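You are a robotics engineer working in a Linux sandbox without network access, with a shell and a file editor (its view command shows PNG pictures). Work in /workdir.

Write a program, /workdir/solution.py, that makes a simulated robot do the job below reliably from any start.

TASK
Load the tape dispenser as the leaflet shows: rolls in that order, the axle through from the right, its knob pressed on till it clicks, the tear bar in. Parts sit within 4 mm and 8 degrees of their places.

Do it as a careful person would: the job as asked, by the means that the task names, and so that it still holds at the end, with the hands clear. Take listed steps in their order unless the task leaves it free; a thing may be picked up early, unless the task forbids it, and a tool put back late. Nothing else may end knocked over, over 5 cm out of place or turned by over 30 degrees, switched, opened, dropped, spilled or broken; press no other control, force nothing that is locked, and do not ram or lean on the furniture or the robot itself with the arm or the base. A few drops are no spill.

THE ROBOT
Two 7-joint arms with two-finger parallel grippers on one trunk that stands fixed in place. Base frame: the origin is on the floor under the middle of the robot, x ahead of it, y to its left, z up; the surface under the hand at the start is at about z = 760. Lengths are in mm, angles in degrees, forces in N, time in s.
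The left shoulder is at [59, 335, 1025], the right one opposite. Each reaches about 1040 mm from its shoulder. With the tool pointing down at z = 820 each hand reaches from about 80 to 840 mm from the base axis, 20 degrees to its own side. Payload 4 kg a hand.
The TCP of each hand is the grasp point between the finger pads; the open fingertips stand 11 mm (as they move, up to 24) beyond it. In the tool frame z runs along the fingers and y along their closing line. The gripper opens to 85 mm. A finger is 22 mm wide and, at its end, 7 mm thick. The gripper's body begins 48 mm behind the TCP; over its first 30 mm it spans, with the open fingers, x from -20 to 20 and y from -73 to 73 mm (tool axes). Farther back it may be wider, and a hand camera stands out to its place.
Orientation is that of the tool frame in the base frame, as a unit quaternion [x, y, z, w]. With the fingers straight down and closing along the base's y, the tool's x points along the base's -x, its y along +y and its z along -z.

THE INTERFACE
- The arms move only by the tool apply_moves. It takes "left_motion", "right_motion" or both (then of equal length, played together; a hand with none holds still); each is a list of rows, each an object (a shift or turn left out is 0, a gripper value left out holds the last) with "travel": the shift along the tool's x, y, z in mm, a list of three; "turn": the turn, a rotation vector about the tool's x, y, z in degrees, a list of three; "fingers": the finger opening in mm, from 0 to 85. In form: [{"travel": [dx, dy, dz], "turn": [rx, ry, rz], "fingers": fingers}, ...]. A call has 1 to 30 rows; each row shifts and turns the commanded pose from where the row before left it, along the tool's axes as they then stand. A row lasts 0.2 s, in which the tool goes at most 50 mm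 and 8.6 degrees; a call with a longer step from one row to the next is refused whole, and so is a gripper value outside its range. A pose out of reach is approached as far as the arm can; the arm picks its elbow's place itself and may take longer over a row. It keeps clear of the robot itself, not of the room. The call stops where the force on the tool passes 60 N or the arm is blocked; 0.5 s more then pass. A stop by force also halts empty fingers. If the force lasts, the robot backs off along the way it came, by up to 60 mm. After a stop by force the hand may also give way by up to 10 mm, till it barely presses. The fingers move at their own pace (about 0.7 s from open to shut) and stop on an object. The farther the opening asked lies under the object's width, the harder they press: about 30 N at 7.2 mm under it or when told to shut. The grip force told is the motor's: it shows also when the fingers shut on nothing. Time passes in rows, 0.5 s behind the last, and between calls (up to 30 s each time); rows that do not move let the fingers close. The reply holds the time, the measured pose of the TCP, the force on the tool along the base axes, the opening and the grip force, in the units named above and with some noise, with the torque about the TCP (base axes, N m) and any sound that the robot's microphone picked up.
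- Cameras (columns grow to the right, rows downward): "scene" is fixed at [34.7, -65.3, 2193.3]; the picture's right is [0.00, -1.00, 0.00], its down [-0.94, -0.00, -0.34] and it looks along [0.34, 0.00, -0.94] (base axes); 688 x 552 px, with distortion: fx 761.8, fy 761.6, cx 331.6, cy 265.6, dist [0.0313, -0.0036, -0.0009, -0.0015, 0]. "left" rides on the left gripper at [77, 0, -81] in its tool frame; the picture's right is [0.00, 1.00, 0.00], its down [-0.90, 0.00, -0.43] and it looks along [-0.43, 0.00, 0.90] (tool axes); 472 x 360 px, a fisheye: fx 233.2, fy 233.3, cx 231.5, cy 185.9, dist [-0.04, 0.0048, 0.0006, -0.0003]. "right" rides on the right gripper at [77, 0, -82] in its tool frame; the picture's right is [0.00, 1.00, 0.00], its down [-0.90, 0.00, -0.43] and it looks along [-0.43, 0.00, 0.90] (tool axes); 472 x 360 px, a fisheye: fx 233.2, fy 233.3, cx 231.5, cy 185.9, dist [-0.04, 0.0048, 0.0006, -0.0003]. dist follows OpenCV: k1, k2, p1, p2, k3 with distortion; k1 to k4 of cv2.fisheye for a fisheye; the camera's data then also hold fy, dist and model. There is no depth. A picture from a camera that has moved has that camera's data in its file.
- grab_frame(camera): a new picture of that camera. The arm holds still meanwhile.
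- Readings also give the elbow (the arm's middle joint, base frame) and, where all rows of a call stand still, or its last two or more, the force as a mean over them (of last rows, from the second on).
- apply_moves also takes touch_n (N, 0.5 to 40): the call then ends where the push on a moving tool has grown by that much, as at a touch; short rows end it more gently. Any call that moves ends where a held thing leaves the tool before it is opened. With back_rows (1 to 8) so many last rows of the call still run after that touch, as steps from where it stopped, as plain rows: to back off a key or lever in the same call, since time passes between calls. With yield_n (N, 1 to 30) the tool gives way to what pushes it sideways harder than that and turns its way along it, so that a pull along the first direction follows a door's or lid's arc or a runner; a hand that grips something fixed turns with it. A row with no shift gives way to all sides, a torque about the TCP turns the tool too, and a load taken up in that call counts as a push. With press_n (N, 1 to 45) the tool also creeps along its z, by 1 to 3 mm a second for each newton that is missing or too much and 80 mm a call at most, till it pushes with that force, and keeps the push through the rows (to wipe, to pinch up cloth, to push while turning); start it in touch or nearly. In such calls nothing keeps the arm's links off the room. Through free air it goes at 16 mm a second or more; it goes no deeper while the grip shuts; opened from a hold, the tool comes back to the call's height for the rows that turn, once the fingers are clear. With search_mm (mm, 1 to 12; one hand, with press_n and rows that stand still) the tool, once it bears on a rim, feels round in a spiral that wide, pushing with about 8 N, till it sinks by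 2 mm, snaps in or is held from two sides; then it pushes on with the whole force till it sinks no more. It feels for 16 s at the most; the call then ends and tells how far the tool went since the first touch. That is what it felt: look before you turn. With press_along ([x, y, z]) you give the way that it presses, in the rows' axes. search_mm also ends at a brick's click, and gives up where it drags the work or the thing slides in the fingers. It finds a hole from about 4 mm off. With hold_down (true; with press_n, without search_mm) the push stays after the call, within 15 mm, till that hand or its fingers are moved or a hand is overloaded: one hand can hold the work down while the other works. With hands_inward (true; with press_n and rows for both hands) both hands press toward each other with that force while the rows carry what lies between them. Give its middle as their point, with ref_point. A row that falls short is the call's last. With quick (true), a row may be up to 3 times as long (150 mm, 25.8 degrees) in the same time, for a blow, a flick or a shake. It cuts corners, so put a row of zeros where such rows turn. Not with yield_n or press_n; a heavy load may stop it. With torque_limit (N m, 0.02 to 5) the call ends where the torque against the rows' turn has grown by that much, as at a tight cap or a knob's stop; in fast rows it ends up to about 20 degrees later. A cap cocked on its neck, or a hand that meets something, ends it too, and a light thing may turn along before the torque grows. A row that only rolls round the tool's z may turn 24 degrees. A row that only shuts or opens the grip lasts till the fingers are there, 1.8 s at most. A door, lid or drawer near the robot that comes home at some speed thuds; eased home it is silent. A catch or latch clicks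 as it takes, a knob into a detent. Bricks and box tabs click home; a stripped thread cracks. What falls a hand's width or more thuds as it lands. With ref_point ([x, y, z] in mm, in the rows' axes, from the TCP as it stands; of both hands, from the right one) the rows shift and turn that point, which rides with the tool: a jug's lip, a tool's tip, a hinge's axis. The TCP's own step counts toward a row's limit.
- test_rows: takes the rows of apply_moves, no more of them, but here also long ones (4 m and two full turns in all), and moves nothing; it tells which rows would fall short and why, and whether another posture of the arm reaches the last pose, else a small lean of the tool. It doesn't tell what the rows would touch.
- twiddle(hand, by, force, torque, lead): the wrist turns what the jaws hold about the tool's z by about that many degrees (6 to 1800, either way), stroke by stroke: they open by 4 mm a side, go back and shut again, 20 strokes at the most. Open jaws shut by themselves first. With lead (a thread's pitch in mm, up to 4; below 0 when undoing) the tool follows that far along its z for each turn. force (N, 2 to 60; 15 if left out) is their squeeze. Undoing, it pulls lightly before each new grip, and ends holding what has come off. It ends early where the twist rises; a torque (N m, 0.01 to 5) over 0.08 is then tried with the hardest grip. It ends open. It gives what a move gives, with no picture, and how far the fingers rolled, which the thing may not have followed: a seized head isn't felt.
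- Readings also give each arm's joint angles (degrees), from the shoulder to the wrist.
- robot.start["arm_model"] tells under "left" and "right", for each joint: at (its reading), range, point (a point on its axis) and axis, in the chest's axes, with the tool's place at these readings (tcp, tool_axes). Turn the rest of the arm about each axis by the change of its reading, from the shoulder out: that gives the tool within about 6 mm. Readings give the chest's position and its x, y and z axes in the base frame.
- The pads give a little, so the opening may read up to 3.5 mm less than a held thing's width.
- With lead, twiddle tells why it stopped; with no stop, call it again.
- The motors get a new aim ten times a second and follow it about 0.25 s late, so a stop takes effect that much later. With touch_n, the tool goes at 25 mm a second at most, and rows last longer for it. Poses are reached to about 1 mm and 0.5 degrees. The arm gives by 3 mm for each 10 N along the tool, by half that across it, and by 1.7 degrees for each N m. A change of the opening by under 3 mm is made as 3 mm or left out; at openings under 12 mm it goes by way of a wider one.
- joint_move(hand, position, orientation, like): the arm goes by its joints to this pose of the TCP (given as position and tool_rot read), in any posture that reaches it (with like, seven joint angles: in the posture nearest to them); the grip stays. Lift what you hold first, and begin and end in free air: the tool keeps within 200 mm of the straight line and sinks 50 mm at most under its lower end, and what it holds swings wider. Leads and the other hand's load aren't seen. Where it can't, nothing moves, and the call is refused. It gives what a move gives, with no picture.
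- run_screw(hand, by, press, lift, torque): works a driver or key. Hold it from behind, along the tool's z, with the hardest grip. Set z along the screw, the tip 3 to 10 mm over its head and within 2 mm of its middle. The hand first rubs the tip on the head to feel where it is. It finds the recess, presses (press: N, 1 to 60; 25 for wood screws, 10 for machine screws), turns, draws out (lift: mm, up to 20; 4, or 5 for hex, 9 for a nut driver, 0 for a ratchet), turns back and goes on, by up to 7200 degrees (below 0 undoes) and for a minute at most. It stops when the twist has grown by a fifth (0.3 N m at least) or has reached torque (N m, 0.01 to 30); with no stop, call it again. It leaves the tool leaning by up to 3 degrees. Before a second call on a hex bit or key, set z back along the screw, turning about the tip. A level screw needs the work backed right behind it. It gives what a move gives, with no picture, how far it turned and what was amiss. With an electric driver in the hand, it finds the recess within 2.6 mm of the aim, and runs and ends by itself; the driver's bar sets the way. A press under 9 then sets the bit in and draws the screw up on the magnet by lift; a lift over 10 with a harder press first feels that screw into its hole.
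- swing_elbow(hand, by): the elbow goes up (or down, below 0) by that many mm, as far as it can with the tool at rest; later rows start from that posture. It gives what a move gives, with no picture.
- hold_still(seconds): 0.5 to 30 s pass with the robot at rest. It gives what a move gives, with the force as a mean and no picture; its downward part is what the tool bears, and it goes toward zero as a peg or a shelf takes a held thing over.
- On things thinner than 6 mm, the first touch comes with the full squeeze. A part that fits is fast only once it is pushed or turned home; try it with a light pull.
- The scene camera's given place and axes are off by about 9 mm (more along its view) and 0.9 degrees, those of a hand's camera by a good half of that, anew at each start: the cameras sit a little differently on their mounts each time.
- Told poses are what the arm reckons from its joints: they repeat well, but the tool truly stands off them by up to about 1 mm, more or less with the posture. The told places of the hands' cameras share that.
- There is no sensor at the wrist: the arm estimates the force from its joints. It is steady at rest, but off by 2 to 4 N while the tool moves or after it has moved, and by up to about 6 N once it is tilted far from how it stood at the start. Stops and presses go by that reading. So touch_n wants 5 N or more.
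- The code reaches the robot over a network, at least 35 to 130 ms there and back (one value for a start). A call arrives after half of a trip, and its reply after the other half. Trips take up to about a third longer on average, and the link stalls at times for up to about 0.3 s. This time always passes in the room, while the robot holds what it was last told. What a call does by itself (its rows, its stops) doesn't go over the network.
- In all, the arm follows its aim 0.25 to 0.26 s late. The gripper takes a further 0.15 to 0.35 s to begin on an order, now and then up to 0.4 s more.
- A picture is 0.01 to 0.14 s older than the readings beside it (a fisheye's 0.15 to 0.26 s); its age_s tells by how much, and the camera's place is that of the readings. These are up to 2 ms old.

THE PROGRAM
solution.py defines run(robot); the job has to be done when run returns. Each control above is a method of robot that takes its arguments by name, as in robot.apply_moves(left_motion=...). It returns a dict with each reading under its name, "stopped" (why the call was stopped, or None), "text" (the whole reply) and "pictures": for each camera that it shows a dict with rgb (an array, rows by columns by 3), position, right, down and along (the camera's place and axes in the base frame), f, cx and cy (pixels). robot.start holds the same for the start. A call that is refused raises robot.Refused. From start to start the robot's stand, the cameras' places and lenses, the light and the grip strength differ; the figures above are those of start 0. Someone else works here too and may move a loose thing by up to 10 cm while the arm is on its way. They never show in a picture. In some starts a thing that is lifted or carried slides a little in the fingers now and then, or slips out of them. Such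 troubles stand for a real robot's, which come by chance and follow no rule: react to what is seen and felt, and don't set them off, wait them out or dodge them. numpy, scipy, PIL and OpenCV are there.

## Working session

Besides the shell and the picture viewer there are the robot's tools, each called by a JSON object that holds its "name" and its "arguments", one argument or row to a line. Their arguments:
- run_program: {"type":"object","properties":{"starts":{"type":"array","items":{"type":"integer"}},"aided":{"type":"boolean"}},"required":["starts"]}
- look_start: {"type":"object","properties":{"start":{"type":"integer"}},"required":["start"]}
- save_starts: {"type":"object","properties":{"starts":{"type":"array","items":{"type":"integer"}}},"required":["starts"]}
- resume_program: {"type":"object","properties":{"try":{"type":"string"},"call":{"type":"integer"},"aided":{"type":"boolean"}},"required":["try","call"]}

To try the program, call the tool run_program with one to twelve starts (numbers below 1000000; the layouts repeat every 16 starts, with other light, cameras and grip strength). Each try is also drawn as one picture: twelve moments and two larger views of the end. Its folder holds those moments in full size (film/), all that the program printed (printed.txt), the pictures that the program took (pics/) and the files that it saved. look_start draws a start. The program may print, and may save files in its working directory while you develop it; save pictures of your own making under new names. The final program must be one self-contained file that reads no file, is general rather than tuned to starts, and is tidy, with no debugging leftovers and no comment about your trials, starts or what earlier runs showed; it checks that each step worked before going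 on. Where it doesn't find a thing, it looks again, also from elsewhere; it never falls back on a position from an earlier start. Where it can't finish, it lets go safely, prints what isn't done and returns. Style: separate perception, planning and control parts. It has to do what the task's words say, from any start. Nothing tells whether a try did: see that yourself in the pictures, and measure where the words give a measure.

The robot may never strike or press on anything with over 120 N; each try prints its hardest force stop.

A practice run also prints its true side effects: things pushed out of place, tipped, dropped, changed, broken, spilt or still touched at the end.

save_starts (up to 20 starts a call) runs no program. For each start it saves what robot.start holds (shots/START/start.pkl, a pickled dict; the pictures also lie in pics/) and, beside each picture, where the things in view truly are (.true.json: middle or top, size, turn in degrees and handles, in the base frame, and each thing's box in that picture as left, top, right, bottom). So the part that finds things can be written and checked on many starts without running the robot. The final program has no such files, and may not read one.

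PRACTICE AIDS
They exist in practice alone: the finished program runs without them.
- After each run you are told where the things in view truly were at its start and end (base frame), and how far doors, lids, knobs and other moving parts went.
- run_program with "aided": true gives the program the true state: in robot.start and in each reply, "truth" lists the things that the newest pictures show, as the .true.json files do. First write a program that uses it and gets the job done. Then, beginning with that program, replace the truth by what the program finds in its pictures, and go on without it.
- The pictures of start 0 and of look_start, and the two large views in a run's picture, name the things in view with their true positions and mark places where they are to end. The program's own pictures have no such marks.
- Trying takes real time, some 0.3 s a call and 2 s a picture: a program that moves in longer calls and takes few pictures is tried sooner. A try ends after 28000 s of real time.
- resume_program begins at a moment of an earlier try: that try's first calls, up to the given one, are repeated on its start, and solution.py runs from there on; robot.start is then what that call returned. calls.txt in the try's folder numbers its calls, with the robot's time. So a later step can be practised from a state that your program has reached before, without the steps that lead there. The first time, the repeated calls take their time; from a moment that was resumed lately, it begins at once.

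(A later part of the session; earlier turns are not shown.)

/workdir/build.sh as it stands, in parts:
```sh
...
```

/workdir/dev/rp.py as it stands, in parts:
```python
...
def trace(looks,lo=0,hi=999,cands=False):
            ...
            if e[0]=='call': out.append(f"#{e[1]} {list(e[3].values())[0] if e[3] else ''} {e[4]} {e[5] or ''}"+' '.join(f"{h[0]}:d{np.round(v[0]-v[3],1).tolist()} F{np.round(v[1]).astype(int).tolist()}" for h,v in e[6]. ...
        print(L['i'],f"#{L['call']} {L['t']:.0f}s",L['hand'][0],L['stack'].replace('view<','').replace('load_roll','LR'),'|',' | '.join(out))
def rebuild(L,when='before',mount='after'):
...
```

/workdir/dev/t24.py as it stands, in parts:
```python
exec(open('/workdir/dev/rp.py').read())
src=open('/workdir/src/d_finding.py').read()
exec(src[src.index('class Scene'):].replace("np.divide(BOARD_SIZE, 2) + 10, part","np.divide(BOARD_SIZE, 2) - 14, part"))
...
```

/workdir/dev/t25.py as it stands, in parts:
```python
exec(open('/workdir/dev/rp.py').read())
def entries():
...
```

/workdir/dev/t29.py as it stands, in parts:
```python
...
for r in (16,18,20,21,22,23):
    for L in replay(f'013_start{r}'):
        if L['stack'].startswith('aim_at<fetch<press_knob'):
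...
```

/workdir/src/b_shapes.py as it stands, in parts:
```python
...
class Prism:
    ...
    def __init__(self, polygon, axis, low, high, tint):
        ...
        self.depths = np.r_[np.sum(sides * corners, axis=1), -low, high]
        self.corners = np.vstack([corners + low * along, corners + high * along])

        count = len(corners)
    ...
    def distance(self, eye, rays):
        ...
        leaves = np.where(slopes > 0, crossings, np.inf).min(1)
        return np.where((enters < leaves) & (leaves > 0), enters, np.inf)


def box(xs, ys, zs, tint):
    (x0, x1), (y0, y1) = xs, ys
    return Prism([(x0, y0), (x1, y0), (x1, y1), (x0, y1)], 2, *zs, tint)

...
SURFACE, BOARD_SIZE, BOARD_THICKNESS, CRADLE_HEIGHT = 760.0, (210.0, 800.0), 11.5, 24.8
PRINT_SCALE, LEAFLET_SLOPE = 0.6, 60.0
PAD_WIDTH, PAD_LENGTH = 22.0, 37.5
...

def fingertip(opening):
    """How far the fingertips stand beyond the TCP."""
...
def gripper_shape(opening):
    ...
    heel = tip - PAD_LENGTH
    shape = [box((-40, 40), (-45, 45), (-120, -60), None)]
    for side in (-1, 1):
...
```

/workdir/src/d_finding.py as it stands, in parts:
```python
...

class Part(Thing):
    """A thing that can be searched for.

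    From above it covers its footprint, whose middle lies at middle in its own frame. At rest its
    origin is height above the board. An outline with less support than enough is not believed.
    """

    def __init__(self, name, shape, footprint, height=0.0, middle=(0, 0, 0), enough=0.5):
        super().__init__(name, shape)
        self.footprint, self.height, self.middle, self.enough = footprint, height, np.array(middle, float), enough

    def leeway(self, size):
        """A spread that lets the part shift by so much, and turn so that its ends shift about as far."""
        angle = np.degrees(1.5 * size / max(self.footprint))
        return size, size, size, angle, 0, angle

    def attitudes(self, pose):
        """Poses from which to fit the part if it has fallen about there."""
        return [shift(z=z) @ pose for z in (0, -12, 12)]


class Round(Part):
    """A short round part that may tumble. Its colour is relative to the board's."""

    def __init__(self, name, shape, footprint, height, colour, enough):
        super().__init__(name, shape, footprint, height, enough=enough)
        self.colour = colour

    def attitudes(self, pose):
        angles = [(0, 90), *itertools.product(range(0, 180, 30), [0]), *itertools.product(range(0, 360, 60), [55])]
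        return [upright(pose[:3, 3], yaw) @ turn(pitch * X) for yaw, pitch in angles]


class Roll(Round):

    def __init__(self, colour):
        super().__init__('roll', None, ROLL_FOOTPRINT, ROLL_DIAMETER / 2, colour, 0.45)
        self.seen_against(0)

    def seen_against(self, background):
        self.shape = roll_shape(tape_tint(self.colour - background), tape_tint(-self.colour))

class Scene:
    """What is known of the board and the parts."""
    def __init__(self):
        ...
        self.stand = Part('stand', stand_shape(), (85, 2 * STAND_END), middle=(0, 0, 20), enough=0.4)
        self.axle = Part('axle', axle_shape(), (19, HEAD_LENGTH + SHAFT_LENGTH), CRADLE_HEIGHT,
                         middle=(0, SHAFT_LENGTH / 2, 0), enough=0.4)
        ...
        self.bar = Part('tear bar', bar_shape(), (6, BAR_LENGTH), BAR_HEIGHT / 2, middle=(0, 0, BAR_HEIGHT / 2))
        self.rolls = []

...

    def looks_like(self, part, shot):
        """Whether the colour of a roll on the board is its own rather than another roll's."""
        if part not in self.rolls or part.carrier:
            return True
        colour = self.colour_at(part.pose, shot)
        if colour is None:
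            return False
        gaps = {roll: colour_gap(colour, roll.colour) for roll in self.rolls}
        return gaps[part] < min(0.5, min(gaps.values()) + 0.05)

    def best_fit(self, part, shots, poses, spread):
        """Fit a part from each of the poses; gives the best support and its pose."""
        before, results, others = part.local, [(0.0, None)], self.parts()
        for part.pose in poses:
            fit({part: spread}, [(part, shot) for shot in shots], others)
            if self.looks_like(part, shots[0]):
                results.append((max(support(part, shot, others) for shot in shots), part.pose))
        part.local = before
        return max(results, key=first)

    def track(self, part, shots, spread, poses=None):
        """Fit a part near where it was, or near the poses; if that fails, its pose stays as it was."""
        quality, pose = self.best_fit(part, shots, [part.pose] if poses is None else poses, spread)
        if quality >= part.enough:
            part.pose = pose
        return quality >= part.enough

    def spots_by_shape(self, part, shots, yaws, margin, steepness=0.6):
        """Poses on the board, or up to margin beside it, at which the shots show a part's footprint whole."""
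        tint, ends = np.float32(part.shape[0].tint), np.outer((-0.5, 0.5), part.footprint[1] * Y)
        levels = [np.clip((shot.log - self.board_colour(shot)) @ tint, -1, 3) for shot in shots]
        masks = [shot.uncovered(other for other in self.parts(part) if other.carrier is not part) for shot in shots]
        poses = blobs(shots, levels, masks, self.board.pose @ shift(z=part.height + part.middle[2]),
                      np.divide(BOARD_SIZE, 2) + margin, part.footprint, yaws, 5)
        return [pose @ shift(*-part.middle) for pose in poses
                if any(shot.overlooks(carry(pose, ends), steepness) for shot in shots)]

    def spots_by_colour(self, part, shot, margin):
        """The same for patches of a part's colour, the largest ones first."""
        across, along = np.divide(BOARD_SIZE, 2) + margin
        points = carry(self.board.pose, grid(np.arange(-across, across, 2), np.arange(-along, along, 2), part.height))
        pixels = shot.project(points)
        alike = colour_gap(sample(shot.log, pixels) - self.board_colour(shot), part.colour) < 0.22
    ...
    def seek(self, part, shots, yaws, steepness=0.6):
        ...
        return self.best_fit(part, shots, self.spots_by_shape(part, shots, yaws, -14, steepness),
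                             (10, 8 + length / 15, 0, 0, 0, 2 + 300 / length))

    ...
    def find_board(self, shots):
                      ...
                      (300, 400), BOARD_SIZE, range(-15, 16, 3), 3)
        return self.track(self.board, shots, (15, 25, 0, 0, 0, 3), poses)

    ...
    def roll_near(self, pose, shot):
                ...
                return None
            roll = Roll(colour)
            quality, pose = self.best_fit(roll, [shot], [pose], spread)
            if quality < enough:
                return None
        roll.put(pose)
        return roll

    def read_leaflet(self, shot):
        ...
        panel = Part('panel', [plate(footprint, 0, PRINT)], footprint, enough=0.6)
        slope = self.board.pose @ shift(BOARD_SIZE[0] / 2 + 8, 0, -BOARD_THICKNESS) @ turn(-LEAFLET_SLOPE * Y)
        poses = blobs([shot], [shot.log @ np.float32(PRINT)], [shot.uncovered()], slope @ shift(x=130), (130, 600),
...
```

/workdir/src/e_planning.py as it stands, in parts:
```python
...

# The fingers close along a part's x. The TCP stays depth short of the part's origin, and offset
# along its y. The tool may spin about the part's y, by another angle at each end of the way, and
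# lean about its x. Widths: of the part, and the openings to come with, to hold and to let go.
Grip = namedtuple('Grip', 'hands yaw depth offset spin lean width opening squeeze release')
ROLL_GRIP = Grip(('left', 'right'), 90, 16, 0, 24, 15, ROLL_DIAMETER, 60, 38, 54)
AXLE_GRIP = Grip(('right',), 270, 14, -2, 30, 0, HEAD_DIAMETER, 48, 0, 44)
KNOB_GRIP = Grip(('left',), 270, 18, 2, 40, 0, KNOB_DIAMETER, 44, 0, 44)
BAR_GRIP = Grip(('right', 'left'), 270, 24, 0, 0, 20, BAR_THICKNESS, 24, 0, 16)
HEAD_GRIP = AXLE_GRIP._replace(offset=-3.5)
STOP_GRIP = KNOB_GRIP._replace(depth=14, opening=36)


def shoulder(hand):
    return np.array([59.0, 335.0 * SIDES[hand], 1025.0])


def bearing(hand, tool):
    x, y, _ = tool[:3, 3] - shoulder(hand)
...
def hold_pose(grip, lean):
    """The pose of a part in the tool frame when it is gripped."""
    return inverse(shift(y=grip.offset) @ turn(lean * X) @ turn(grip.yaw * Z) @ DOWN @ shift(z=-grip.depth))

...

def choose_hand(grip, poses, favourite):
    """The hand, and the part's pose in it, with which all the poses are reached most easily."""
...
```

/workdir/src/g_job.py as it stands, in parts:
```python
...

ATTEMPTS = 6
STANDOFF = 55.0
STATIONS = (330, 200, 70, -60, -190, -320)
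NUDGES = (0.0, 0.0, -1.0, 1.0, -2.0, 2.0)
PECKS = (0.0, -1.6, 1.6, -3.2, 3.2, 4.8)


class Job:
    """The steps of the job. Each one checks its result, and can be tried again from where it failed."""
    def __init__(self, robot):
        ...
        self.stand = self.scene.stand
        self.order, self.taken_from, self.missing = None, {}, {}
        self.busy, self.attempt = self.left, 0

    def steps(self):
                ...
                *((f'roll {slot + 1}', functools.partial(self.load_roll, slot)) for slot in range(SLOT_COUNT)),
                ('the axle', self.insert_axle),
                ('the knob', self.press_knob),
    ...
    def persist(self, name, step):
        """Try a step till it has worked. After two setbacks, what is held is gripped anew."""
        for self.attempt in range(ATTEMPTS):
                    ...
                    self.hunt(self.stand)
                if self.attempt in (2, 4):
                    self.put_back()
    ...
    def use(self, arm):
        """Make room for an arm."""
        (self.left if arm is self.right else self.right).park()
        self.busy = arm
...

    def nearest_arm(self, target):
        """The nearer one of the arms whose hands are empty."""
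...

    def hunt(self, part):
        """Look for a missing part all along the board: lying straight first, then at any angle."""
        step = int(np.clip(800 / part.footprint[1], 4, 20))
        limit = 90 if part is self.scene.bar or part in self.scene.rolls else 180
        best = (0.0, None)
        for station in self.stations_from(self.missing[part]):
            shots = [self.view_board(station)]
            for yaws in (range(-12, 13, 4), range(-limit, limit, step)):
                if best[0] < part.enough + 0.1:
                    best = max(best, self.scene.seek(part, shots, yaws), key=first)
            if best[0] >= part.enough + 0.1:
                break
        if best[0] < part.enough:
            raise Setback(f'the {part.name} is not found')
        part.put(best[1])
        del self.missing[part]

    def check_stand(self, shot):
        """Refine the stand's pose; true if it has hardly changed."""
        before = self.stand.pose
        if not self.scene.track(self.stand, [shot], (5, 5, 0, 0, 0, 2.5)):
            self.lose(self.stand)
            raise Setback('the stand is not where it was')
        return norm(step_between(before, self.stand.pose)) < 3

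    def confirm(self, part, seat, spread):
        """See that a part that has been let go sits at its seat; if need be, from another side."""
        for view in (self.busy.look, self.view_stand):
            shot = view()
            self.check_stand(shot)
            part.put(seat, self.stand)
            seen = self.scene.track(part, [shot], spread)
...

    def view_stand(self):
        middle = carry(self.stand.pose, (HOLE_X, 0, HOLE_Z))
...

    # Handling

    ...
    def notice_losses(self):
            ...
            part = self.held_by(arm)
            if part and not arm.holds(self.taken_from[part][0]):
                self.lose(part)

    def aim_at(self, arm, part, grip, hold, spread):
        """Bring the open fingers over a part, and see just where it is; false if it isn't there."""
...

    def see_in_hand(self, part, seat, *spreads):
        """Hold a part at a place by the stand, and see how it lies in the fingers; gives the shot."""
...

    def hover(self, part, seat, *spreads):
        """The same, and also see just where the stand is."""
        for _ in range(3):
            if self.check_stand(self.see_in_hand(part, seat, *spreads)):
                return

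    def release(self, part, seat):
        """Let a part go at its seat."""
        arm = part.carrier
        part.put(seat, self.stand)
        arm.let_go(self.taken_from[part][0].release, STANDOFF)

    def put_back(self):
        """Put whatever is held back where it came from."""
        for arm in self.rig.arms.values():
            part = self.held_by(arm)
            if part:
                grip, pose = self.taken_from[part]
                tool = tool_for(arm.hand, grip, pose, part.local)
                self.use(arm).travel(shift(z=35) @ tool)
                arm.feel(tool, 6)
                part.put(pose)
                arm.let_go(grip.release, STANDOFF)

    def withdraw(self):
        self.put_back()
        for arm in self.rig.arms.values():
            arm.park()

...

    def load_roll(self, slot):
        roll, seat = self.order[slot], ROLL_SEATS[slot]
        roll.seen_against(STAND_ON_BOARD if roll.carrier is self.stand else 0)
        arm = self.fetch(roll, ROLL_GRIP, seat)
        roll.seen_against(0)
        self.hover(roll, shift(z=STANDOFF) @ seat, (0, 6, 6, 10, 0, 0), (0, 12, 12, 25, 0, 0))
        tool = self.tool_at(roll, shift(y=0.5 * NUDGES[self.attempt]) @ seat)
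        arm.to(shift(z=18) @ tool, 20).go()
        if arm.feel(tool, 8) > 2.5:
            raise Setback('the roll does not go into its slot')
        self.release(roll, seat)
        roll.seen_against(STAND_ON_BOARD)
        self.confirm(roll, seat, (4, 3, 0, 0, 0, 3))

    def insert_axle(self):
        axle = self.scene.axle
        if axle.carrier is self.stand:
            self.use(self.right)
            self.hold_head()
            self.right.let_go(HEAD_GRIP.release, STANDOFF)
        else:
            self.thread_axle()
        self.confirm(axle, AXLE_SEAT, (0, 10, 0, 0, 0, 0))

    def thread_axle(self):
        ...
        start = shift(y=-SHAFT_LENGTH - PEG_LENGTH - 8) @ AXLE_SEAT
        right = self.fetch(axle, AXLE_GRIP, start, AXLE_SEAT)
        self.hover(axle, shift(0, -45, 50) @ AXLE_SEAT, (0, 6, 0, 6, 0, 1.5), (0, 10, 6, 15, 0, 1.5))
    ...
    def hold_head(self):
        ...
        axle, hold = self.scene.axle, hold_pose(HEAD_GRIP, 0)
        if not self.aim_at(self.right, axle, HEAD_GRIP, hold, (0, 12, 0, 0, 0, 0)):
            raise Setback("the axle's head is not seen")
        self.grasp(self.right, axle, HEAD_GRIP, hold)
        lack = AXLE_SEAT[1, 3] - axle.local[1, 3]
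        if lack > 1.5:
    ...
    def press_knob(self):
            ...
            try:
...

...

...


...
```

View /workdir/view/a.png

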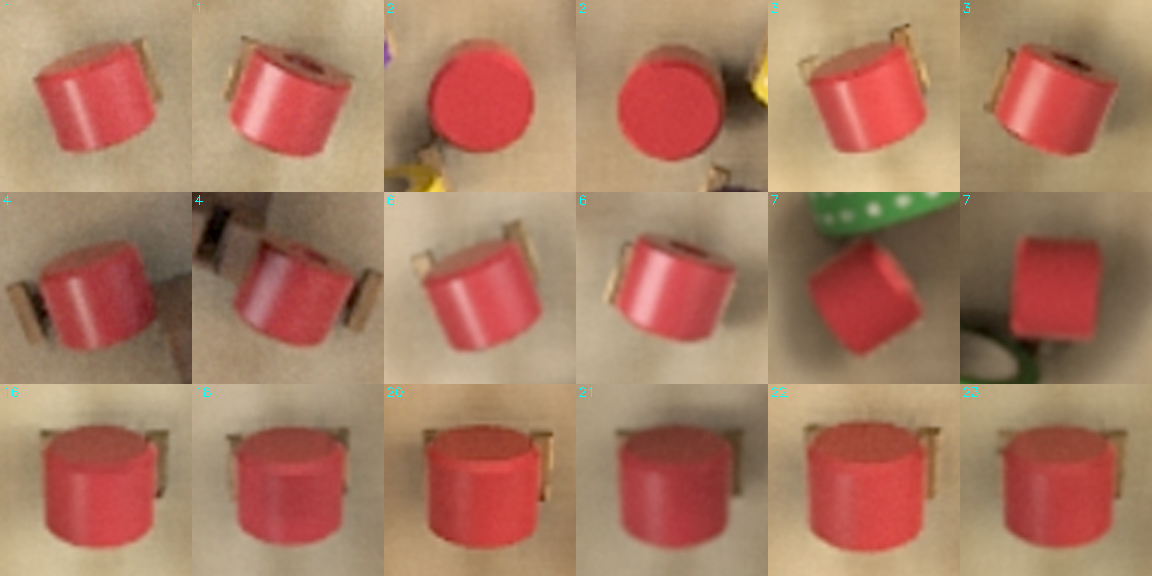

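```bash
cd /workdir && cat > dev/t30.py <<'E'
exec(open('/workdir/dev/rp.py').read())
from collections import defaultdict
R=defaultdict(list)
for r in (16,17,18,19,20,21,22,23,25,26,27):
    for L in replay(f'013_start{r}'):
        if 'load_roll' not in L['stack']: continue
        ev=[e for e in L['events'] if e[0]=='fit' and e[1].startswith('roll')]
        if not ev or ev[0][3] is None: continue
        kind=L['stack'].split('<')[0]; spread={'aim_at':(8,8,0,0,0,11),'see_in_hand':(0,6,6,10,0,0),'confirm':(4,3,0,0,0,3)}.get(kind)
        if not spread: continue
        sc,s,by=rebuild(L); roll=by[ev[0][1]]
        if kind=='confirm':
            sc.stand.pose=[p for p in L['after']['parts'] if p['name']=='stand'][0]['pose']
        start=roll.pose; slot=int(np.argmin([colour_gap(roll.colour,np.array(c)) for c in ([-1.1,-.2,-.04],[.05,.02,-.76],[-.5,-.9,0],[0,-.72,-.5],[-1.04,-.31,-.77],[.17,-.3,-.75],[-1.04,-.61,.17])]))
        row=[]
        for f in (0,0.35,0.6,1):
            roll.seen_against(f*STAND_ON_BOARD); q,p=sc.best_fit(roll,[s],[start],spread)
            d=step_between(ev[0][3],p) if p is not None else np.full(6,9.); row.append((q,norm(d[:3]),norm(d[3:])))
        R[kind,slot].append(row)
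for k in sorted(R):
    a=np.array(R[k]); print(k,len(a),' | '.join(f"q {a[:,i,0].min():.2f}/{a[:,i,0].mean():.2f} d {a[:,i,1].max():.1f} a {a[:,i,2].max():.1f}" for i in range(4)))
E
python3 dev/t30.py
```

```text
('aim_at', 0) 11 q 0.70/0.77 d 0.0 a 0.0 | q 0.63/0.73 d 0.4 a 1.0 | q 0.58/0.70 d 0.5 a 1.4 | q 0.52/0.64 d 0.4 a 1.3
('aim_at', 1) 11 q 0.60/0.77 d 0.0 a 0.0 | q 0.61/0.77 d 0.1 a 0.3 | q 0.59/0.76 d 0.1 a 0.3 | q 0.45/0.67 d 0.3 a 0.6
('aim_at', 2) 11 q 0.77/0.83 d 0.0 a 0.0 | q 0.63/0.76 d 0.2 a 0.8 | q 0.53/0.67 d 0.4 a 1.1 | q 0.45/0.56 d 0.4 a 0.8
('aim_at', 3) 11 q 0.73/0.80 d 0.0 a 0.0 | q 0.73/0.80 d 0.2 a 0.1 | q 0.63/0.73 d 0.2 a 0.6 | q 0.40/0.47 d 0.4 a 0.4
('aim_at', 4) 11 q 0.76/0.82 d 0.0 a 0.0 | q 0.76/0.83 d 0.2 a 0.1 | q 0.77/0.83 d 0.2 a 0.1 | q 0.63/0.71 d 0.4 a 0.6
('aim_at', 5) 11 q 0.69/0.83 d 0.0 a 0.0 | q 0.68/0.82 d 0.0 a 0.2 | q 0.65/0.77 d 0.1 a 0.3 | q 0.35/0.53 d 0.6 a 0.3
('aim_at', 6) 11 q 0.69/0.78 d 0.0 a 0.0 | q 0.70/0.78 d 0.2 a 0.5 | q 0.68/0.77 d 0.3 a 0.7 | q 0.63/0.72 d 0.4 a 1.2
('confirm', 0) 11 q 0.51/0.56 d 0.5 a 1.0 | q 0.56/0.62 d 0.3 a 0.9 | q 0.57/0.65 d 0.4 a 0.8 | q 0.61/0.69 d 0.0 a 0.0
('confirm', 1) 11 q 0.36/0.51 d 1.0 a 1.5 | q 0.44/0.59 d 0.9 a 0.6 | q 0.47/0.65 d 0.5 a 0.6 | q 0.62/0.73 d 0.0 a 0.0
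('confirm', 2) 11 q 0.50/0.59 d 0.8 a 1.1 | q 0.58/0.64 d 0.6 a 1.2 | q 0.59/0.67 d 0.3 a 0.7 | q 0.57/0.68 d 0.0 a 0.0
('confirm', 3) 11 q 0.37/0.50 d 1.3 a 1.3 | q 0.39/0.55 d 1.3 a 1.4 | q 0.39/0.62 d 0.7 a 0.8 | q 0.60/0.69 d 0.0 a 0.0
('confirm', 4) 11 q 0.37/0.50 d 1.1 a 1.1 | q 0.38/0.53 d 0.8 a 0.8 | q 0.43/0.58 d 0.6 a 0.6 | q 0.57/0.69 d 0.0 a 0.0
('confirm', 5) 11 q 0.38/0.48 d 3.7 a 1.9 | q 0.43/0.53 d 0.9 a 1.2 | q 0.49/0.59 d 0.5 a 1.3 | q 0.50/0.65 d 0.0 a 0.0
('confirm', 6) 11 q 0.22/0.46 d 6.0 a 3.8 | q 0.32/0.51 d 0.7 a 1.4 | q 0.42/0.61 d 0.3 a 0.7 | q 0.57/0.69 d 0.0 a 0.0
('see_in_hand', 0) 11 q 0.66/0.76 d 0.0 a 0.0 | q 0.59/0.68 d 1.9 a 1.6 | q 0.53/0.62 d 3.3 a 1.3 | q 0.49/0.58 d 2.4 a 1.9
('see_in_hand', 1) 12 q 0.65/0.71 d 0.0 a 0.0 | q 0.58/0.65 d 1.0 a 1.2 | q 0.52/0.58 d 1.8 a 2.0 | q 0.48/0.54 d 2.7 a 2.4
('see_in_hand', 2) 11 q 0.68/0.75 d 0.0 a 0.0 | q 0.62/0.68 d 0.7 a 0.9 | q 0.50/0.61 d 2.2 a 1.3 | q 0.44/0.57 d 3.4 a 2.8
('see_in_hand', 3) 11 q 0.64/0.72 d 0.0 a 0.0 | q 0.64/0.69 d 1.4 a 0.9 | q 0.49/0.62 d 1.6 a 1.7 | q 0.43/0.56 d 3.3 a 2.5
('see_in_hand', 4) 11 q 0.65/0.72 d 0.0 a 0.0 | q 0.67/0.72 d 0.3 a 0.7 | q 0.67/0.71 d 0.5 a 1.0 | q 0.45/0.57 d 4.1 a 1.4
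('see_in_hand', 5) 11 q 0.62/0.68 d 0.0 a 0.0 | q 0.55/0.65 d 1.0 a 1.0 | q 0.49/0.58 d 2.8 a 2.1 | q 0.44/0.54 d 4.1 a 3.2
('see_in_hand', 6) 11 q 0.64/0.73 d 0.0 a 0.0 | q 0.59/0.70 d 0.7 a 0.3 | q 0.48/0.66 d 2.0 a 1.9 | q 0.46/0.61 d 2.1 a 3.1
```

```bash
cd /workdir && cat > dev/t31.py <<'E'
exec(open('/workdir/dev/rp.py').read())
ims=[]
for r in (16,18,20,21,22,23,25,26,27):
    L=replay(f'013_start{r}')[-1]
    sc,s,by=rebuild(L,'after')
    rolls=sorted([p for p in sc.rolls if p.carrier],key=lambda p:-p.local[1,3]); out=[]
    for p,seat,spread in [(p,seat,(4,3,0,0,0,3)) for p,seat in zip(rolls,ROLL_SEATS)]+[(sc.axle,AXLE_SEAT,(0,10,0,0,0,0)),(sc.knob,KNOB_SEAT,(0,5,0,0,0,0)),(sc.bar,BAR_SEAT,(2,5,0,0,0,1))]:
        p.put(seat,sc.stand); q,pose=sc.best_fit(p,[s],[p.pose],spread); d=step_between(p.pose,pose)
        c=sc.colour_at(p.pose,s) if p in rolls else None
        g='' if c is None else ' g%.2f/%.2f'%(colour_gap(c,p.colour),min(colour_gap(c,o.colour) for o in sc.rolls if o is not p))
        out.append(f"{q:.2f}({norm(d[:3]):.1f}){g}")
    print(r,len(sc.rolls),' | '.join(out)); ims.append(draw(s,sc.parts(),sc.parts(),sc=1.6,crop=(520,300)))
tile(ims[:6],3)
E
python3 dev/t31.py && echo done
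```

```text
16 8 0.67(0.1) g0.05/0.71 | 0.77(1.1) g0.10/0.32 | 0.67(1.8) g0.10/0.88 | 0.89(0.0) g0.11/0.56 | 0.57(1.2) g0.07/0.93 | 0.74(1.1) g0.07/0.36 | 0.69(1.8) g0.05/0.66 | 0.70(0.3) | 0.79(0.2) | 0.61(0.5)
18 9 0.67(1.1) g0.11/0.74 | 0.68(1.7) g0.07/0.33 | 0.64(2.0) g0.07/0.90 | 0.84(2.3) g0.14/0.35 | 0.53(2.0) g0.08/0.93 | 0.81(0.6) g0.06/0.33 | 0.81(1.4) g0.05/0.69 | 0.63(1.7) | 0.80(0.6) | 0.80(0.7)
20 9 0.69(1.5) g0.12/0.74 | 0.69(2.5) g0.13/0.33 | 0.63(0.9) g0.13/0.88 | 0.86(1.9) g0.16/0.41 | 0.63(0.2) g0.08/0.93 | 0.74(1.8) g0.14/0.39 | 0.80(1.5) g0.09/0.73 | 0.69(1.0) | 0.80(0.2) | 0.55(1.0)
21 8 0.72(2.1) g0.11/0.73 | 0.71(1.4) g0.14/0.35 | 0.70(1.7) g0.13/0.89 | 0.90(0.6) g0.12/0.54 | 0.53(1.8) g0.05/0.85 | 0.69(1.7) g0.06/0.37 | 0.66(0.2) g0.08/0.72 | 0.67(0.4) | 0.74(0.3) | 0.68(1.7)
22 8 0.70(1.7) g0.04/0.75 | 0.67(0.9) g0.10/0.33 | 0.66(0.6) g0.10/0.90 | 0.87(0.8) g0.10/0.57 | 0.58(1.5) g0.04/0.84 | 0.73(0.8) g0.10/0.35 | 0.74(0.7) g0.05/0.70 | 0.64(0.9) | 0.79(1.3) | 0.63(1.2)
23 8 0.65(1.3) g0.04/0.74 | 0.76(1.4) g0.09/0.34 | 0.66(1.5) g0.07/0.91 | 0.89(0.8) g0.07/0.55 | 0.62(2.3) g0.07/0.88 | 0.79(1.6) g0.07/0.35 | 0.75(2.0) g0.02/0.72 | 0.71(0.4) | 0.84(0.2) | 0.72(0.8)
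25 9 0.72(0.7) g0.11/0.77 | 0.75(0.4) g0.08/0.30 | 0.66(1.3) g0.08/0.91 | 0.91(1.5) g0.09/0.57 | 0.54(2.3) g0.09/0.85 | 0.74(0.9) g0.08/0.36 | 0.67(1.3) g0.05/0.73 | 0.63(0.7) | 0.64(0.6) | 0.62(1.2)
26 8 0.72(1.2) g0.14/0.73 | 0.69(2.5) g0.09/0.31 | 0.60(1.2) g0.05/0.92 | 0.91(0.8) g0.05/0.58 | 0.58(1.4) g0.02/0.93 | 0.77(0.8) g0.09/0.38 | 0.73(1.4) g0.04/0.69 | 0.64(0.1) | 0.79(0.1) | 0.45(2.1)
27 8 0.68(2.5) g0.05/0.72 | 0.60(1.1) g0.07/0.32 | 0.62(1.3) g0.14/0.93 | 0.79(2.0) g0.09/0.57 | 0.58(1.0) g0.04/0.94 | 0.69(1.7) g0.05/0.36 | 0.73(2.1) g0.04/0.70 | 0.62(0.1) | 0.81(0.9) | 0.61(2.1)
done
```

```bash
cd /workdir && python3 - <<'E'
def edit(path, *pairs):
    s=open(path).read()
    for old,new in pairs:
        if isinstance(old,tuple):
            a=s.index(old[0]); b=s.index(old[1],a) if old[1] else len(s); s=s[:a]+new+s[b:]
        else:
            assert s.count(old)==1,(old,s.count(old)); s=s.replace(old,new)
    open(path,'w').write(s)
open('dev/ed.py','w').write('''def edit(path, *pairs):
    s=open('/workdir/src/'+path).read()
    for old,new in pairs:
        if isinstance(old,tuple):
            a=s.index(old[0]); b=s.index(old[1],a) if old[1] else len(s); s=s[:a]+new+s[b:]
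        else:
            assert s.count(old)==1,(old,s.count(old)); s=s.replace(old,new)
    open('/workdir/src/'+path,'w').write(s)
''')

edit('src/b_shapes.py',
("        self.corners = np.vstack([corners + low * along, corners + high * along])\n",""),
("""        return np.where((enters < leaves) & (leaves > 0), enters, np.inf)
""","""        return np.where((enters < leaves) & (leaves > 0), enters, np.inf)

    def depth(self, points):
        \"\"\"How deep the deepest of the points lies in the prism; below 0 if all are outside.\"\"\"
        return (self.depths - points @ self.faces.T).min(1).max()
"""),
("def fingertip(opening):",'''def surroundings_shape():
    """In the board's frame: the board, the table, and a slope along the leaflet."""
    across, along = np.divide(BOARD_SIZE, 2)
    foot, lean = across + LEAFLET_GAP, 200 / np.tan(np.radians(LEAFLET_SLOPE))
    slope = [(foot, -BOARD_THICKNESS), (foot + lean, -BOARD_THICKNESS), (foot + lean, 200 - BOARD_THICKNESS)]
    return [box((-across, across), (-along, along), (-50, 0), None),
            box((-across - 100, foot), (-along - 100, along + 100), (-50, -BOARD_THICKNESS), None),
            Prism(slope, 1, -along - 100, along + 100, None)]


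def fingertip(opening):'''),
("PRINT_SCALE, LEAFLET_SLOPE = 0.6, 60.0","PRINT_SCALE, LEAFLET_SLOPE, LEAFLET_GAP = 0.6, 60.0, 8.0"),
("shape = [box((-40, 40), (-45, 45), (-120, -60), None)]","shape = [box((-40, 40), (-45, 45), (-120, -60), None)]"),
)

edit('src/d_finding.py',
(("class Part(Thing):","class Scene:"),'''class Part(Thing):
    """A thing that can be searched for.

    From above it covers its footprint, whose middle lies at middle in its own frame. At rest its
    origin is at one of the heights above the board, as a rule the first. An outline with less
    support than enough is not believed. Its home is where it was first found.
    """

    def __init__(self, name, shape, footprint, heights=(0.0,), middle=(0, 0, 0), enough=0.5):
        super().__init__(name, shape)
        self.footprint, self.heights, self.middle = footprint, heights, np.array(middle, float)
        self.enough, self.home = enough, None

    def attitudes(self, pose):
        """Poses from which to fit the part if it has fallen about there."""
        return [shift(z=height - self.heights[0]) @ pose for height in self.heights]

    def leeway(self, size):
        """The spread for a fallen part that may be so far off."""
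        return size, size, 0, size / 6, 0, size / 2


class Round(Part):
    """A short round part, which may fall any way up. Its colour is relative to the board's."""

    def __init__(self, name, shape, footprint, diameter, colour, enough):
        super().__init__(name, shape, footprint, (diameter / 2,), enough=enough)
        self.colour = colour

    def attitudes(self, pose):
        angles = [(0, 90), *itertools.product(range(0, 180, 30), [0]), *itertools.product(range(0, 360, 60), [55])]
        return [pose] + [upright(pose[:3, 3], yaw) @ turn(pitch * X) for yaw, pitch in angles]

    def leeway(self, size):
        return size, size, size, 2 * size, 0, 2 * size


def new_roll(colour):
    return Round('roll', roll_shape(tape_tint(colour), tape_tint(-colour)), ROLL_FOOTPRINT, ROLL_DIAMETER, colour, 0.45)


'''),
(("        self.axle = Part(","        self.rolls = []"),'''        self.axle = Part('axle', axle_shape(), (19, HEAD_LENGTH + SHAFT_LENGTH), (CRADLE_HEIGHT, HEAD_DIAMETER / 2),
                         middle=(0, SHAFT_LENGTH / 2, 0), enough=0.4)
        self.knob = Round('knob', knob_shape(), (KNOB_DIAMETER, KNOB_LENGTH + 4), KNOB_DIAMETER, KNOB_COLOUR, 0.5)
        self.bar = Part('tear bar', bar_shape(), (6, BAR_LENGTH), (BAR_HEIGHT / 2,), (0, 0, BAR_HEIGHT / 2), 0.42)
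        self.surroundings = Thing('surroundings', surroundings_shape())
        self.surroundings.put(np.eye(4), self.board)
'''),
(("    def looks_like(","    def spots_by_shape("),'''    def looks_like(self, part, shot):
        """Whether the colour of a roll that is not held is its own rather than another roll's."""
        if part not in self.rolls or part.carrier not in (None, self.stand):
            return True
        colour = self.colour_at(part.pose, shot)
        if colour is None:
            return False
        gaps = {roll: colour_gap(colour, roll.colour) for roll in self.rolls}
        return gaps[part] < min(0.5, min(gaps.values()) + 0.05)

    def knob_is_reversed(self, shot):
        """Whether the shot shows the bore in the end that was taken to be closed, or none in the open one."""
        facing = unit(shot.camera[:3, 3] - self.knob.place) @ self.knob.pose[:3, 1]
        face = self.knob.pose @ shift(y=np.sign(facing) * KNOB_LENGTH / 2)
        circle = np.array([carry(turn(angle * Y), X) for angle in range(0, 360, 20)])
        middle, rim = (shot.colours(carry(face, radius * circle)) for radius in (2, 9))
        if abs(facing) < 0.2 or min(len(middle), len(rim)) < 9:
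            return False
        return (np.median(middle, axis=0).mean() < np.median(rim, axis=0).mean() - 0.2) == (facing > 0)

    def on_stand(self, part):
        place = carry(inverse(self.stand.pose), part.place)
        return part.carrier in (None, self.stand) and np.all(2 * np.abs(place[:2]) < self.stand.footprint)

    def best_fit(self, part, shots, poses, spread, pool=np.mean):
        """Fit a part from each of the poses; gives the best support, pooled over the shots, and its pose."""
        before, results, others = part.local, [(0.0, None)], self.parts()
        for part.pose in poses:
            if part in self.rolls:
                part.shape[0].tint = tape_tint(part.colour - STAND_ON_BOARD * self.on_stand(part))
            fit({part: spread}, [(part, shot) for shot in shots], others)
            if self.looks_like(part, shots[0]):
                results.append((pool([support(part, shot, others) for shot in shots]), part.pose))
        part.local = before
        return max(results, key=first)

    def track(self, part, shots, spread, poses=None, pool=np.mean):
        """Fit a part near where it was, or near the poses; if that fails, its pose stays as it was."""
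        quality, pose = self.best_fit(part, shots, [part.pose] if poses is None else poses, spread, pool)
        if quality >= part.enough:
            part.pose = pose
        return quality >= part.enough

'''),
("shift(z=part.height + part.middle[2])","shift(z=part.heights[0] + part.middle[2])"),
("""        points = carry(self.board.pose, grid(np.arange(-across, across, 2), np.arange(-along, along, 2), part.height))
""","""        plane = self.board.pose @ shift(z=part.heights[0])
        points = carry(plane, grid(np.arange(-across, across, 2), np.arange(-along, along, 2)))
"""),
("(10, 8 + length / 15, 0, 0, 0, 2 + 300 / length))","(10, 8 + length / 15, 0, 0, 0, 2 + 300 / length), max)"),
("(15, 25, 0, 0, 0, 3), poses)","(15, 25, 0, 0, 0, 3), poses, max)"),
("            roll = Roll(colour)\n","            roll = new_roll(colour)\n"),
("        roll.put(pose)\n","        roll.pose = roll.home = pose\n"),
("shift(BOARD_SIZE[0] / 2 + 8, 0, -BOARD_THICKNESS) @ turn(-LEAFLET_SLOPE * Y)","shift(BOARD_SIZE[0] / 2 + LEAFLET_GAP, 0, -BOARD_THICKNESS)\n        slope = slope @ turn(-LEAFLET_SLOPE * Y)"),
)

edit('src/e_planning.py',
(("# The fingers close along","def shoulder("),'''# The fingers close along a part's x. The TCP stays depth short of the part's origin, and offset
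# along its y. The tool may spin about the part's y, by another angle at each end of the way, and
# lean about its x. The steep leans serve for a part that has fallen over, and call for a new grip.
# Widths: of the part, and the openings to come with, to hold and to let go.
Grip = namedtuple('Grip', 'hands yaws depth offset spin lean steep width opening squeeze release')
ROLL_GRIP = Grip(('left', 'right'), (90, 270), 16, 0, 24, 15, (75, 90, 105), ROLL_DIAMETER, 60, 38, 54)
AXLE_GRIP = Grip(('right',), (270,), 14, -2, 30, 0, (), HEAD_DIAMETER, 48, 0, 44)
KNOB_GRIP = Grip(('left',), (270,), 18, 2, 40, 0, (25, 45), KNOB_DIAMETER, 44, 0, 44)
BAR_GRIP = Grip(('left', 'right'), (270, 90), 24, 0, 0, 20, (), BAR_THICKNESS, 24, 0, 16)
HEAD_GRIP = AXLE_GRIP._replace(offset=-3.5)
STOP_GRIP = KNOB_GRIP._replace(depth=14, opening=36)
GRIPS = {'roll': ROLL_GRIP, 'axle': AXLE_GRIP, 'knob': KNOB_GRIP, 'tear bar': BAR_GRIP}
DETOUR, MAX_TILT = 100.0, 50.0
CAMERA_HOUSING = box((55, 100), (-22, 22), (-110, -65), None)


'''),
("turn(grip.yaw * Z)","turn(grip.yaws[0] * Z)"),
(("def choose_hand(",None),'''def tilt_of(tool):
    return np.degrees(np.arccos(np.clip(-tool[2, 2], -1, 1)))


def route(hand, part, hold, seats):
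    """How a part that is held so gets to its seats: the cost, and 'carry', 'hand over' or 'put back'."""
    grip, lean = GRIPS[part.name], np.degrees(np.arcsin(min(abs(hold[2, 1]), 1)))
    if lean > MAX_TILT + 5:
        return DETOUR, 'hand over'
    routes = [(DETOUR + lean + spin_for(hand, grip, part.home, hold)[1], 'put back')]
    if hand in grip.hands and lean < grip.lean + 18:
        routes.append((0.5 * lean + max(spin_for(hand, grip, seat, hold)[1] for seat in seats), 'carry'))
    return min(routes)


def effort(hand, tool, liked_yaw):
    """The cost of a tool pose: for tilt, reach and the wrist's turn."""
    yaw = coordinates(hand, tool)[6]
    near_stop = abs(yaw - bearing(hand, tool) - 180) > 160
    return tilt_of(tool) + 2 * overreach(hand, tool) + 0.03 * abs(yaw - liked_yaw) + 2 * DETOUR * near_stop


def overlap(one, other):
    """How deep two things reach into each other; below 0 if they are apart."""
    depths = []
    for solid, visitor in ((one, other), (other, one)):
        points = carry(inverse(solid.pose) @ visitor.pose, np.vstack([prism.points for prism in visitor.shape]))
        depths += [prism.depth(points) for prism in solid.shape]
    return max(depths)


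def grasps(part, seats, favourite, twirl):
    """Ways to take a part: the cost, the hand, the part's pose in it, and the tool's pose on the part."""
    grip = GRIPS[part.name]
    symmetries = [turn((yaw - grip.yaws[0]) * Z) @ turn(spin * Y)
                  for yaw in grip.yaws for spin in range(0, 360 if grip.spin else 1, 4)]
    leans = [*range(-grip.lean, grip.lean + 1, 5), *grip.steep, *np.negative(grip.steep)]
    for hand, lean in itertools.product(SIDES, leans):
        hold = hold_pose(grip, lean)
        onward = route(hand, part, hold, seats)[0] + 12 * (hand != favourite)
        for approach in symmetries @ inverse(hold):
            tool = part.pose @ approach
            if tilt_of(tool) < MAX_TILT:
                yield onward + effort(hand, tool, (grip.yaws[0] + twirl) % 360), hand, hold, approach


def choose_grasp(part, seats, obstacles, favourite, twirl):
    """The best of the grasps that leave the gripper some room, without its cost; None if there is none."""
    gripper = Thing('gripper', gripper_shape(GRIPS[part.name].opening) + [CAMERA_HOUSING])
    least, choice = 4 * DETOUR, None
    for cost, hand, hold, approach in sorted(grasps(part, seats, favourite, twirl), key=first):
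        if cost >= least:
            break
        gripper.pose = part.pose @ approach
        depth = max(overlap(gripper, obstacle) for obstacle in obstacles)
        cost += 20 * max(depth + 2, 0)
        if depth < 3 and cost < least:
            least, choice = cost, (hand, hold, approach)
    return choice


def meeting_pose(taker, board):
    """Where a roll changes hands: over the board, with each hand coming from its own side."""
    side = SIDES[taker]
    return shift(board[0, 3], 0, SURFACE + 160) @ turn(-45 * side * X) @ turn(90 * (side + 1) * Z)


def offering_pose(giver, meeting, hold):
    """The tool pose that has a roll there, held along its axis, with the fingers across the taker's."""
    tools = [meeting @ turn(flip * Z) @ turn(spin * Y) @ inverse(hold) for flip in (0, 180) for spin in (90, -90)]
    return min((tool for tool in tools if tool[:3, 2] @ meeting[:3, 1] < 0), key=lambda tool: effort(giver, tool, 180))
'''),
)

edit('src/g_job.py',
("ATTEMPTS = 6","ATTEMPTS = 8"),
("NUDGES = (0.0, 0.0, -1.0, 1.0, -2.0, 2.0)","NUDGES = (0.0, 0.0, -1.0, 1.0, 0.0, -2.0, 2.0, 0.0)"),
("""        self.order, self.taken_from, self.missing = None, {}, {}
""","""        self.order, self.missing, self.last_grasp = None, {}, None
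"""),
("""                ('the axle', self.insert_axle),""","""                ('the check of the rolls', self.check_rolls),
                ('the axle', self.insert_axle),"""),
("After two setbacks, what is held","After a few setbacks, what is held"),
("if self.attempt in (2, 4):","if self.attempt in (3, 5):"),
("""    def nearest_arm(self, target):""","""    def partner(self, arm):
        return self.left if arm is self.right else self.right

    def nearest_arm(self, target):"""),
("(self.left if arm is self.right else self.right).park()","self.partner(arm).park()"),
(("    def hunt(self","    def check_stand("),'''    def hunt(self, part):
        """Look for a part that rests on the board, all along it: lying straight first, then at any angle."""
        step = int(np.clip(800 / part.footprint[1], 4, 20))
        best = (0.0, None)
        for station in self.stations_from(self.missing.get(part, self.stand.place)):
            shots = [self.view_board(station)]
            for yaws in (range(-12, 13, 4), range(-180, 180, step)):
                if best[0] < part.enough + 0.1:
                    best = max(best, self.scene.seek(part, shots, yaws), key=first)
            if best[0] >= part.enough + 0.1:
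                break
        if best[0] < part.enough:
            raise Setback(f'the {part.name} is not found')
        part.put(best[1])
        self.missing.pop(part, None)

    def recover(self, part):
        """Look for a lost part, however it lies, and then at it from two sides."""
        for station in self.stations_from(self.missing[part]):
            quality, pose = self.scene.seek_fallen(part, self.view_board(station))
            if quality < part.enough:
                continue
            place = pose[:3, 3]
            shots = [self.view(self.nearest_arm(place), place, 190 + 5 * self.attempt, yaw) for yaw in (110, 250)]
            poses = part.attitudes(pose) if isinstance(part, Round) else [pose]
            if self.scene.track(part, shots, part.leeway(10), poses):
                del self.missing[part]
                return
        raise Setback(f'the {part.name} is not found again')

'''),
(("    def confirm(self","    def view_stand("),'''    def sits(self, part, seat, shot):
        """Whether the shot shows a part at its seat."""
        part.put(seat, self.stand)
        seen = self.scene.track(part, [shot], SEATED_SPREADS[part.name])
        return seen and np.all(np.abs(step_between(seat, part.local)) <= (3.8, 3, 3, 6, 6, 6))

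    def astray(self, seats, *views):
        """Those of the parts that none of the views shows at their seats."""
        for view in views:
            if seats:
                shot = view()
                self.check_stand(shot)
                seats = {part: seat for part, seat in seats.items() if not self.sits(part, seat, shot)}
        return list(seats)

    def confirm(self, part, seat):
        """See that a part that has been let go sits at its seat; if need be, from another side."""
        if self.astray({part: seat}, self.busy.look, self.view_stand):
            raise Setback(f'the {part.name} is not seen in its place')

'''),
(("    def view_stand(","    # Handling"),'''    def view_stand(self, tilt=20):
        middle = carry(self.stand.pose, (HOLE_X, 0, HOLE_Z))
        return self.view(self.busy, middle, 200, 180, tilt + 3 * self.attempt)

'''),
("not arm.holds(self.taken_from[part][0]):\n                self.lose","not arm.holds(GRIPS[part.name]):\n                self.lose"),
(("    def aim_at(self","    def see_in_hand("),'''    def aim_at(self, arm, part, grip, approach, spread):
        """Bring the open fingers over a part, and see just where it is; gives the shot, if it is there."""
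        for _ in range(3):
            before = part.pose
            arm.travel(before @ approach @ shift(z=-STANDOFF), grip.opening)
            shot = arm.look()
            if part.carrier is self.stand:
                self.check_stand(shot)
            if not self.scene.track(part, [shot], spread):
                return None
            if norm(step_between(before, part.pose)) < 6:
                break
        return shot

    def grasp(self, arm, part, grip, approach):
        tool = part.pose @ approach
        endwise = abs(approach[1, 2]) > 0.5
        arm.to(tool @ shift(z=15 - STANDOFF)).go()
        if arm.feel(tool, 8) < (7 if endwise else 2.5):
            arm.fingers(grip.squeeze).go()
            if arm.holds(grip):
                self.last_grasp = arm.pose
                return
        arm.let_go(grip.opening, STANDOFF)
        raise Setback(f'the fingers have missed the {part.name}')

    def pick(self, part, places):
        """Find a part, and lift it with the hand that best gets it to the places."""
        scene, grip = self.scene, GRIPS[part.name]
        if part.home is None:
            self.hunt(part)
        elif part.pose is None:
            self.recover(part)
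        choice = choose_grasp(part, places, scene.parts(part) + [scene.surroundings], self.busy.hand, 70 * self.attempt)
        if not choice:
            self.lose(part)
            raise Setback(f'there is no room to grip the {part.name}')
        hand, hold, approach = choice
        arm = self.use(self.rig.arms[hand])
        level = part.pose[2, 2] > 0.98
        shot = self.aim_at(arm, part, grip, approach,
                           (8, 8, 0, 0, 0, 2 + 200 / part.footprint[1]) if level else part.leeway(4))
        if not shot:
            self.lose(part)
            raise Setback(f'the {part.name} is not where it was')
        if part is scene.knob and scene.knob_is_reversed(shot):
            part.pose = part.pose @ turn(180 * Z)
            raise Setback('the knob lies the other way round')
        self.grasp(arm, part, grip, approach)
        part.put(hold, arm)
        arm.rise()

    def fetch(self, part, *seats):
        """Have a part in a hand that can bring it to its seats on the stand; gives that arm."""
        places = [self.stand.pose @ seat for seat in seats]
        for _ in range(3):
            if part.carrier not in self.rig.arms.values():
                self.pick(part, places)
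            arm = self.use(part.carrier)
            way = route(arm.hand, part, part.local, places)[1]
            if way == 'carry':
                return arm
            if way == 'hand over':
                self.hand_over(part)
            else:
                self.put_back()
        raise Setback(f'the {part.name} is not held the right way')

    def hand_over(self, roll):
        """Pass a roll that is held along its axis to the other hand, which takes it from the side."""
        giver, taker, hold = roll.carrier, self.partner(roll.carrier), hold_pose(ROLL_GRIP, 0)
        meeting = meeting_pose(taker.hand, self.scene.board.pose)
        giver.travel(offering_pose(giver.hand, meeting, roll.local))
        self.look_at_held(roll, (0, 8, 6, 15, 0, 0), (0, 12, 12, 30, 0, 0))
        giver.land(offering_pose(giver.hand, meeting, roll.local))
        tool = meeting @ inverse(hold)
        taker.travel(tool @ shift(z=-70), ROLL_GRIP.opening)
        taker.to(tool, 15).fingers(ROLL_GRIP.squeeze).go()
        if taker.reading('width') < ROLL_GRIP.squeeze + 3:
            taker.let_go(ROLL_GRIP.opening, 70)
            raise Setback('the other hand has missed the roll')
        roll.put(hold, taker)
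        giver.let_go(ROLL_GRIP.opening, 70)

    def tool_at(self, part, seat):
        """The tool pose that has a held part at a place on the stand."""
        return tool_for(part.carrier.hand, GRIPS[part.name], self.stand.pose @ seat, part.local)

    def look_at_held(self, part, *spreads):
        """See how a part lies in the fingers, with one spread after the other; gives the shot."""
        shot = part.carrier.look()
        if not part.carrier.holds(GRIPS[part.name]):
            raise Setback(f'the {part.name} has slipped out')
        if spreads and not any(self.scene.track(part, [shot], spread) for spread in spreads):
            raise Setback(f'the {part.name} is not seen in the fingers')
        return shot

'''),
(("    def see_in_hand(","    def withdraw("),'''    def hover(self, part, seat, *spreads):
        """Hold a part at a place by the stand; see how it lies in the fingers, and just where the stand is."""
        for _ in range(3):
            part.carrier.travel(self.tool_at(part, seat))
            if self.check_stand(self.look_at_held(part, *spreads)):
                return

    def release(self, part, seat):
        """Let a part go at its seat."""
        arm = part.carrier
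        part.put(seat, self.stand)
        arm.let_go(GRIPS[part.name].release, STANDOFF)

    def put_back(self):
        """Put whatever is held down at its home; if the grip doesn't allow that, where it was picked up."""
        for arm in self.rig.arms.values():
            part = self.held_by(arm)
            if part:
                grip, pose = GRIPS[part.name], part.home
                tool = tool_for(arm.hand, grip, pose, part.local)
                if tilt_of(tool) > MAX_TILT + 10:
                    tool, pose = self.last_grasp, self.last_grasp @ part.local
                self.use(arm).travel(shift(z=35) @ tool)
                arm.feel(tool, 6)
                part.put(pose)
                arm.let_go(grip.release, STANDOFF)

'''),
(("    def load_roll(","    def insert_axle("),'''    def load_roll(self, slot):
        roll, seat = self.order[slot], ROLL_SEATS[slot]
        arm = self.fetch(roll, seat)
        self.hover(roll, shift(z=STANDOFF) @ seat, (0, 6, 6, 10, 0, 0), (0, 12, 12, 25, 0, 0))
        tool = self.tool_at(roll, shift(y=0.5 * NUDGES[self.attempt]) @ seat)
        arm.to(shift(z=18) @ tool, 20).go()
        if arm.feel(tool, 8) > 2.5:
            raise Setback('the roll does not go into its slot')
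        self.release(roll, seat)
        self.confirm(roll, seat)

    def check_rolls(self):
        """Before the axle shuts them in, see that each roll still is in its slot."""
        seats = {roll: seat for roll, seat in zip(self.order, ROLL_SEATS) if roll.carrier is self.stand}
        unseated = [roll for roll in self.order if roll not in seats]
        for roll in unseated or self.astray(seats, self.view_stand, functools.partial(self.view_stand, 5)):
            self.load_roll(self.order.index(roll))
        if unseated:
            self.check_rolls()

'''),
("self.confirm(axle, AXLE_SEAT, (0, 10, 0, 0, 0, 0))","self.confirm(axle, AXLE_SEAT)"),
("self.fetch(axle, AXLE_GRIP, start, AXLE_SEAT)","self.fetch(axle, start, AXLE_SEAT)"),
("""        if not self.aim_at(self.right, axle, HEAD_GRIP, hold, (0, 12, 0, 0, 0, 0)):
            raise Setback("the axle's head is not seen")
        self.grasp(self.right, axle, HEAD_GRIP, hold)
""","""        approach = spin_for('right', HEAD_GRIP, axle.pose, hold)[0] @ inverse(hold)
        if not self.aim_at(self.right, axle, HEAD_GRIP, approach, (0, 12, 0, 0, 0, 0)):
            raise Setback("the axle's head is not seen")
        self.grasp(self.right, axle, HEAD_GRIP, approach)
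"""),
("self.fetch(knob, KNOB_GRIP, KNOB_SEAT)","self.fetch(knob, KNOB_SEAT)"),
("""            self.see_in_hand(knob, shift(0, 40, 45) @ KNOB_SEAT, (0, 6, 0, 0, 0, 0), (0, 10, 10, 15, 0, 0))
""","""            left.travel(self.tool_at(knob, shift(0, 40, 45) @ KNOB_SEAT))
            self.look_at_held(knob, (0, 6, 0, 0, 0, 0), (0, 10, 10, 15, 0, 0))
"""),
("self.confirm(knob, KNOB_SEAT, (0, 5, 0, 0, 0, 0))","self.confirm(knob, KNOB_SEAT)"),
("self.fetch(bar, BAR_GRIP, BAR_SEAT)","self.fetch(bar, BAR_SEAT)"),
("self.confirm(bar, BAR_SEAT, (2, 5, 0, 0, 0, 1))","self.confirm(bar, BAR_SEAT)"),
(("    def inspect(","def run(robot)"),'''    def inspect(self):
        scene = self.scene
        seats = {**dict(zip(self.order, ROLL_SEATS)), scene.axle: AXLE_SEAT, scene.knob: KNOB_SEAT, scene.bar: BAR_SEAT}
        astray = self.astray(seats, self.view_stand, functools.partial(self.view_stand, 5))
        if astray:
            raise Setback('not seen in place: ' + ', '.join(part.name for part in astray))


'''),
("PECKS = (0.0, -1.6, 1.6, -3.2, 3.2, 4.8)\n","""PECKS = (0.0, -1.6, 1.6, -3.2, 3.2, 4.8)
SEATED_SPREADS = {'roll': (4, 3, 0, 0, 0, 3), 'axle': (0, 10, 0, 0, 0, 0), 'knob': (0, 5, 0, 0, 0, 0),
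                  'tear bar': (2, 5, 0, 0, 0, 1)}
"""),
)
E
grep -n "home" src/*.py; ./build.sh
```

```text
src/d_finding.py:104:    support than enough is not believed. Its home is where it was first found.
src/d_finding.py:110:        self.enough, self.home = enough, None
src/d_finding.py:305:        roll.pose = roll.home = pose
src/e_planning.py:123:    routes = [(DETOUR + lean + spin_for(hand, grip, part.home, hold)[1], 'put back')]
src/f_control.py:54:        """Press the hands toward each other; true if something snapped home."""
src/g_job.py:197:        if part.home is None:
src/g_job.py:279:        """Put whatever is held down at its home; if the grip doesn't allow that, where it was picked up."""
src/g_job.py:283:                grip, pose = GRIPS[part.name], part.home
src/g_job.py:409:        """Grip the axle's head with the right hand and push it home; gives its pose in that hand."""
1625 solution.py
```

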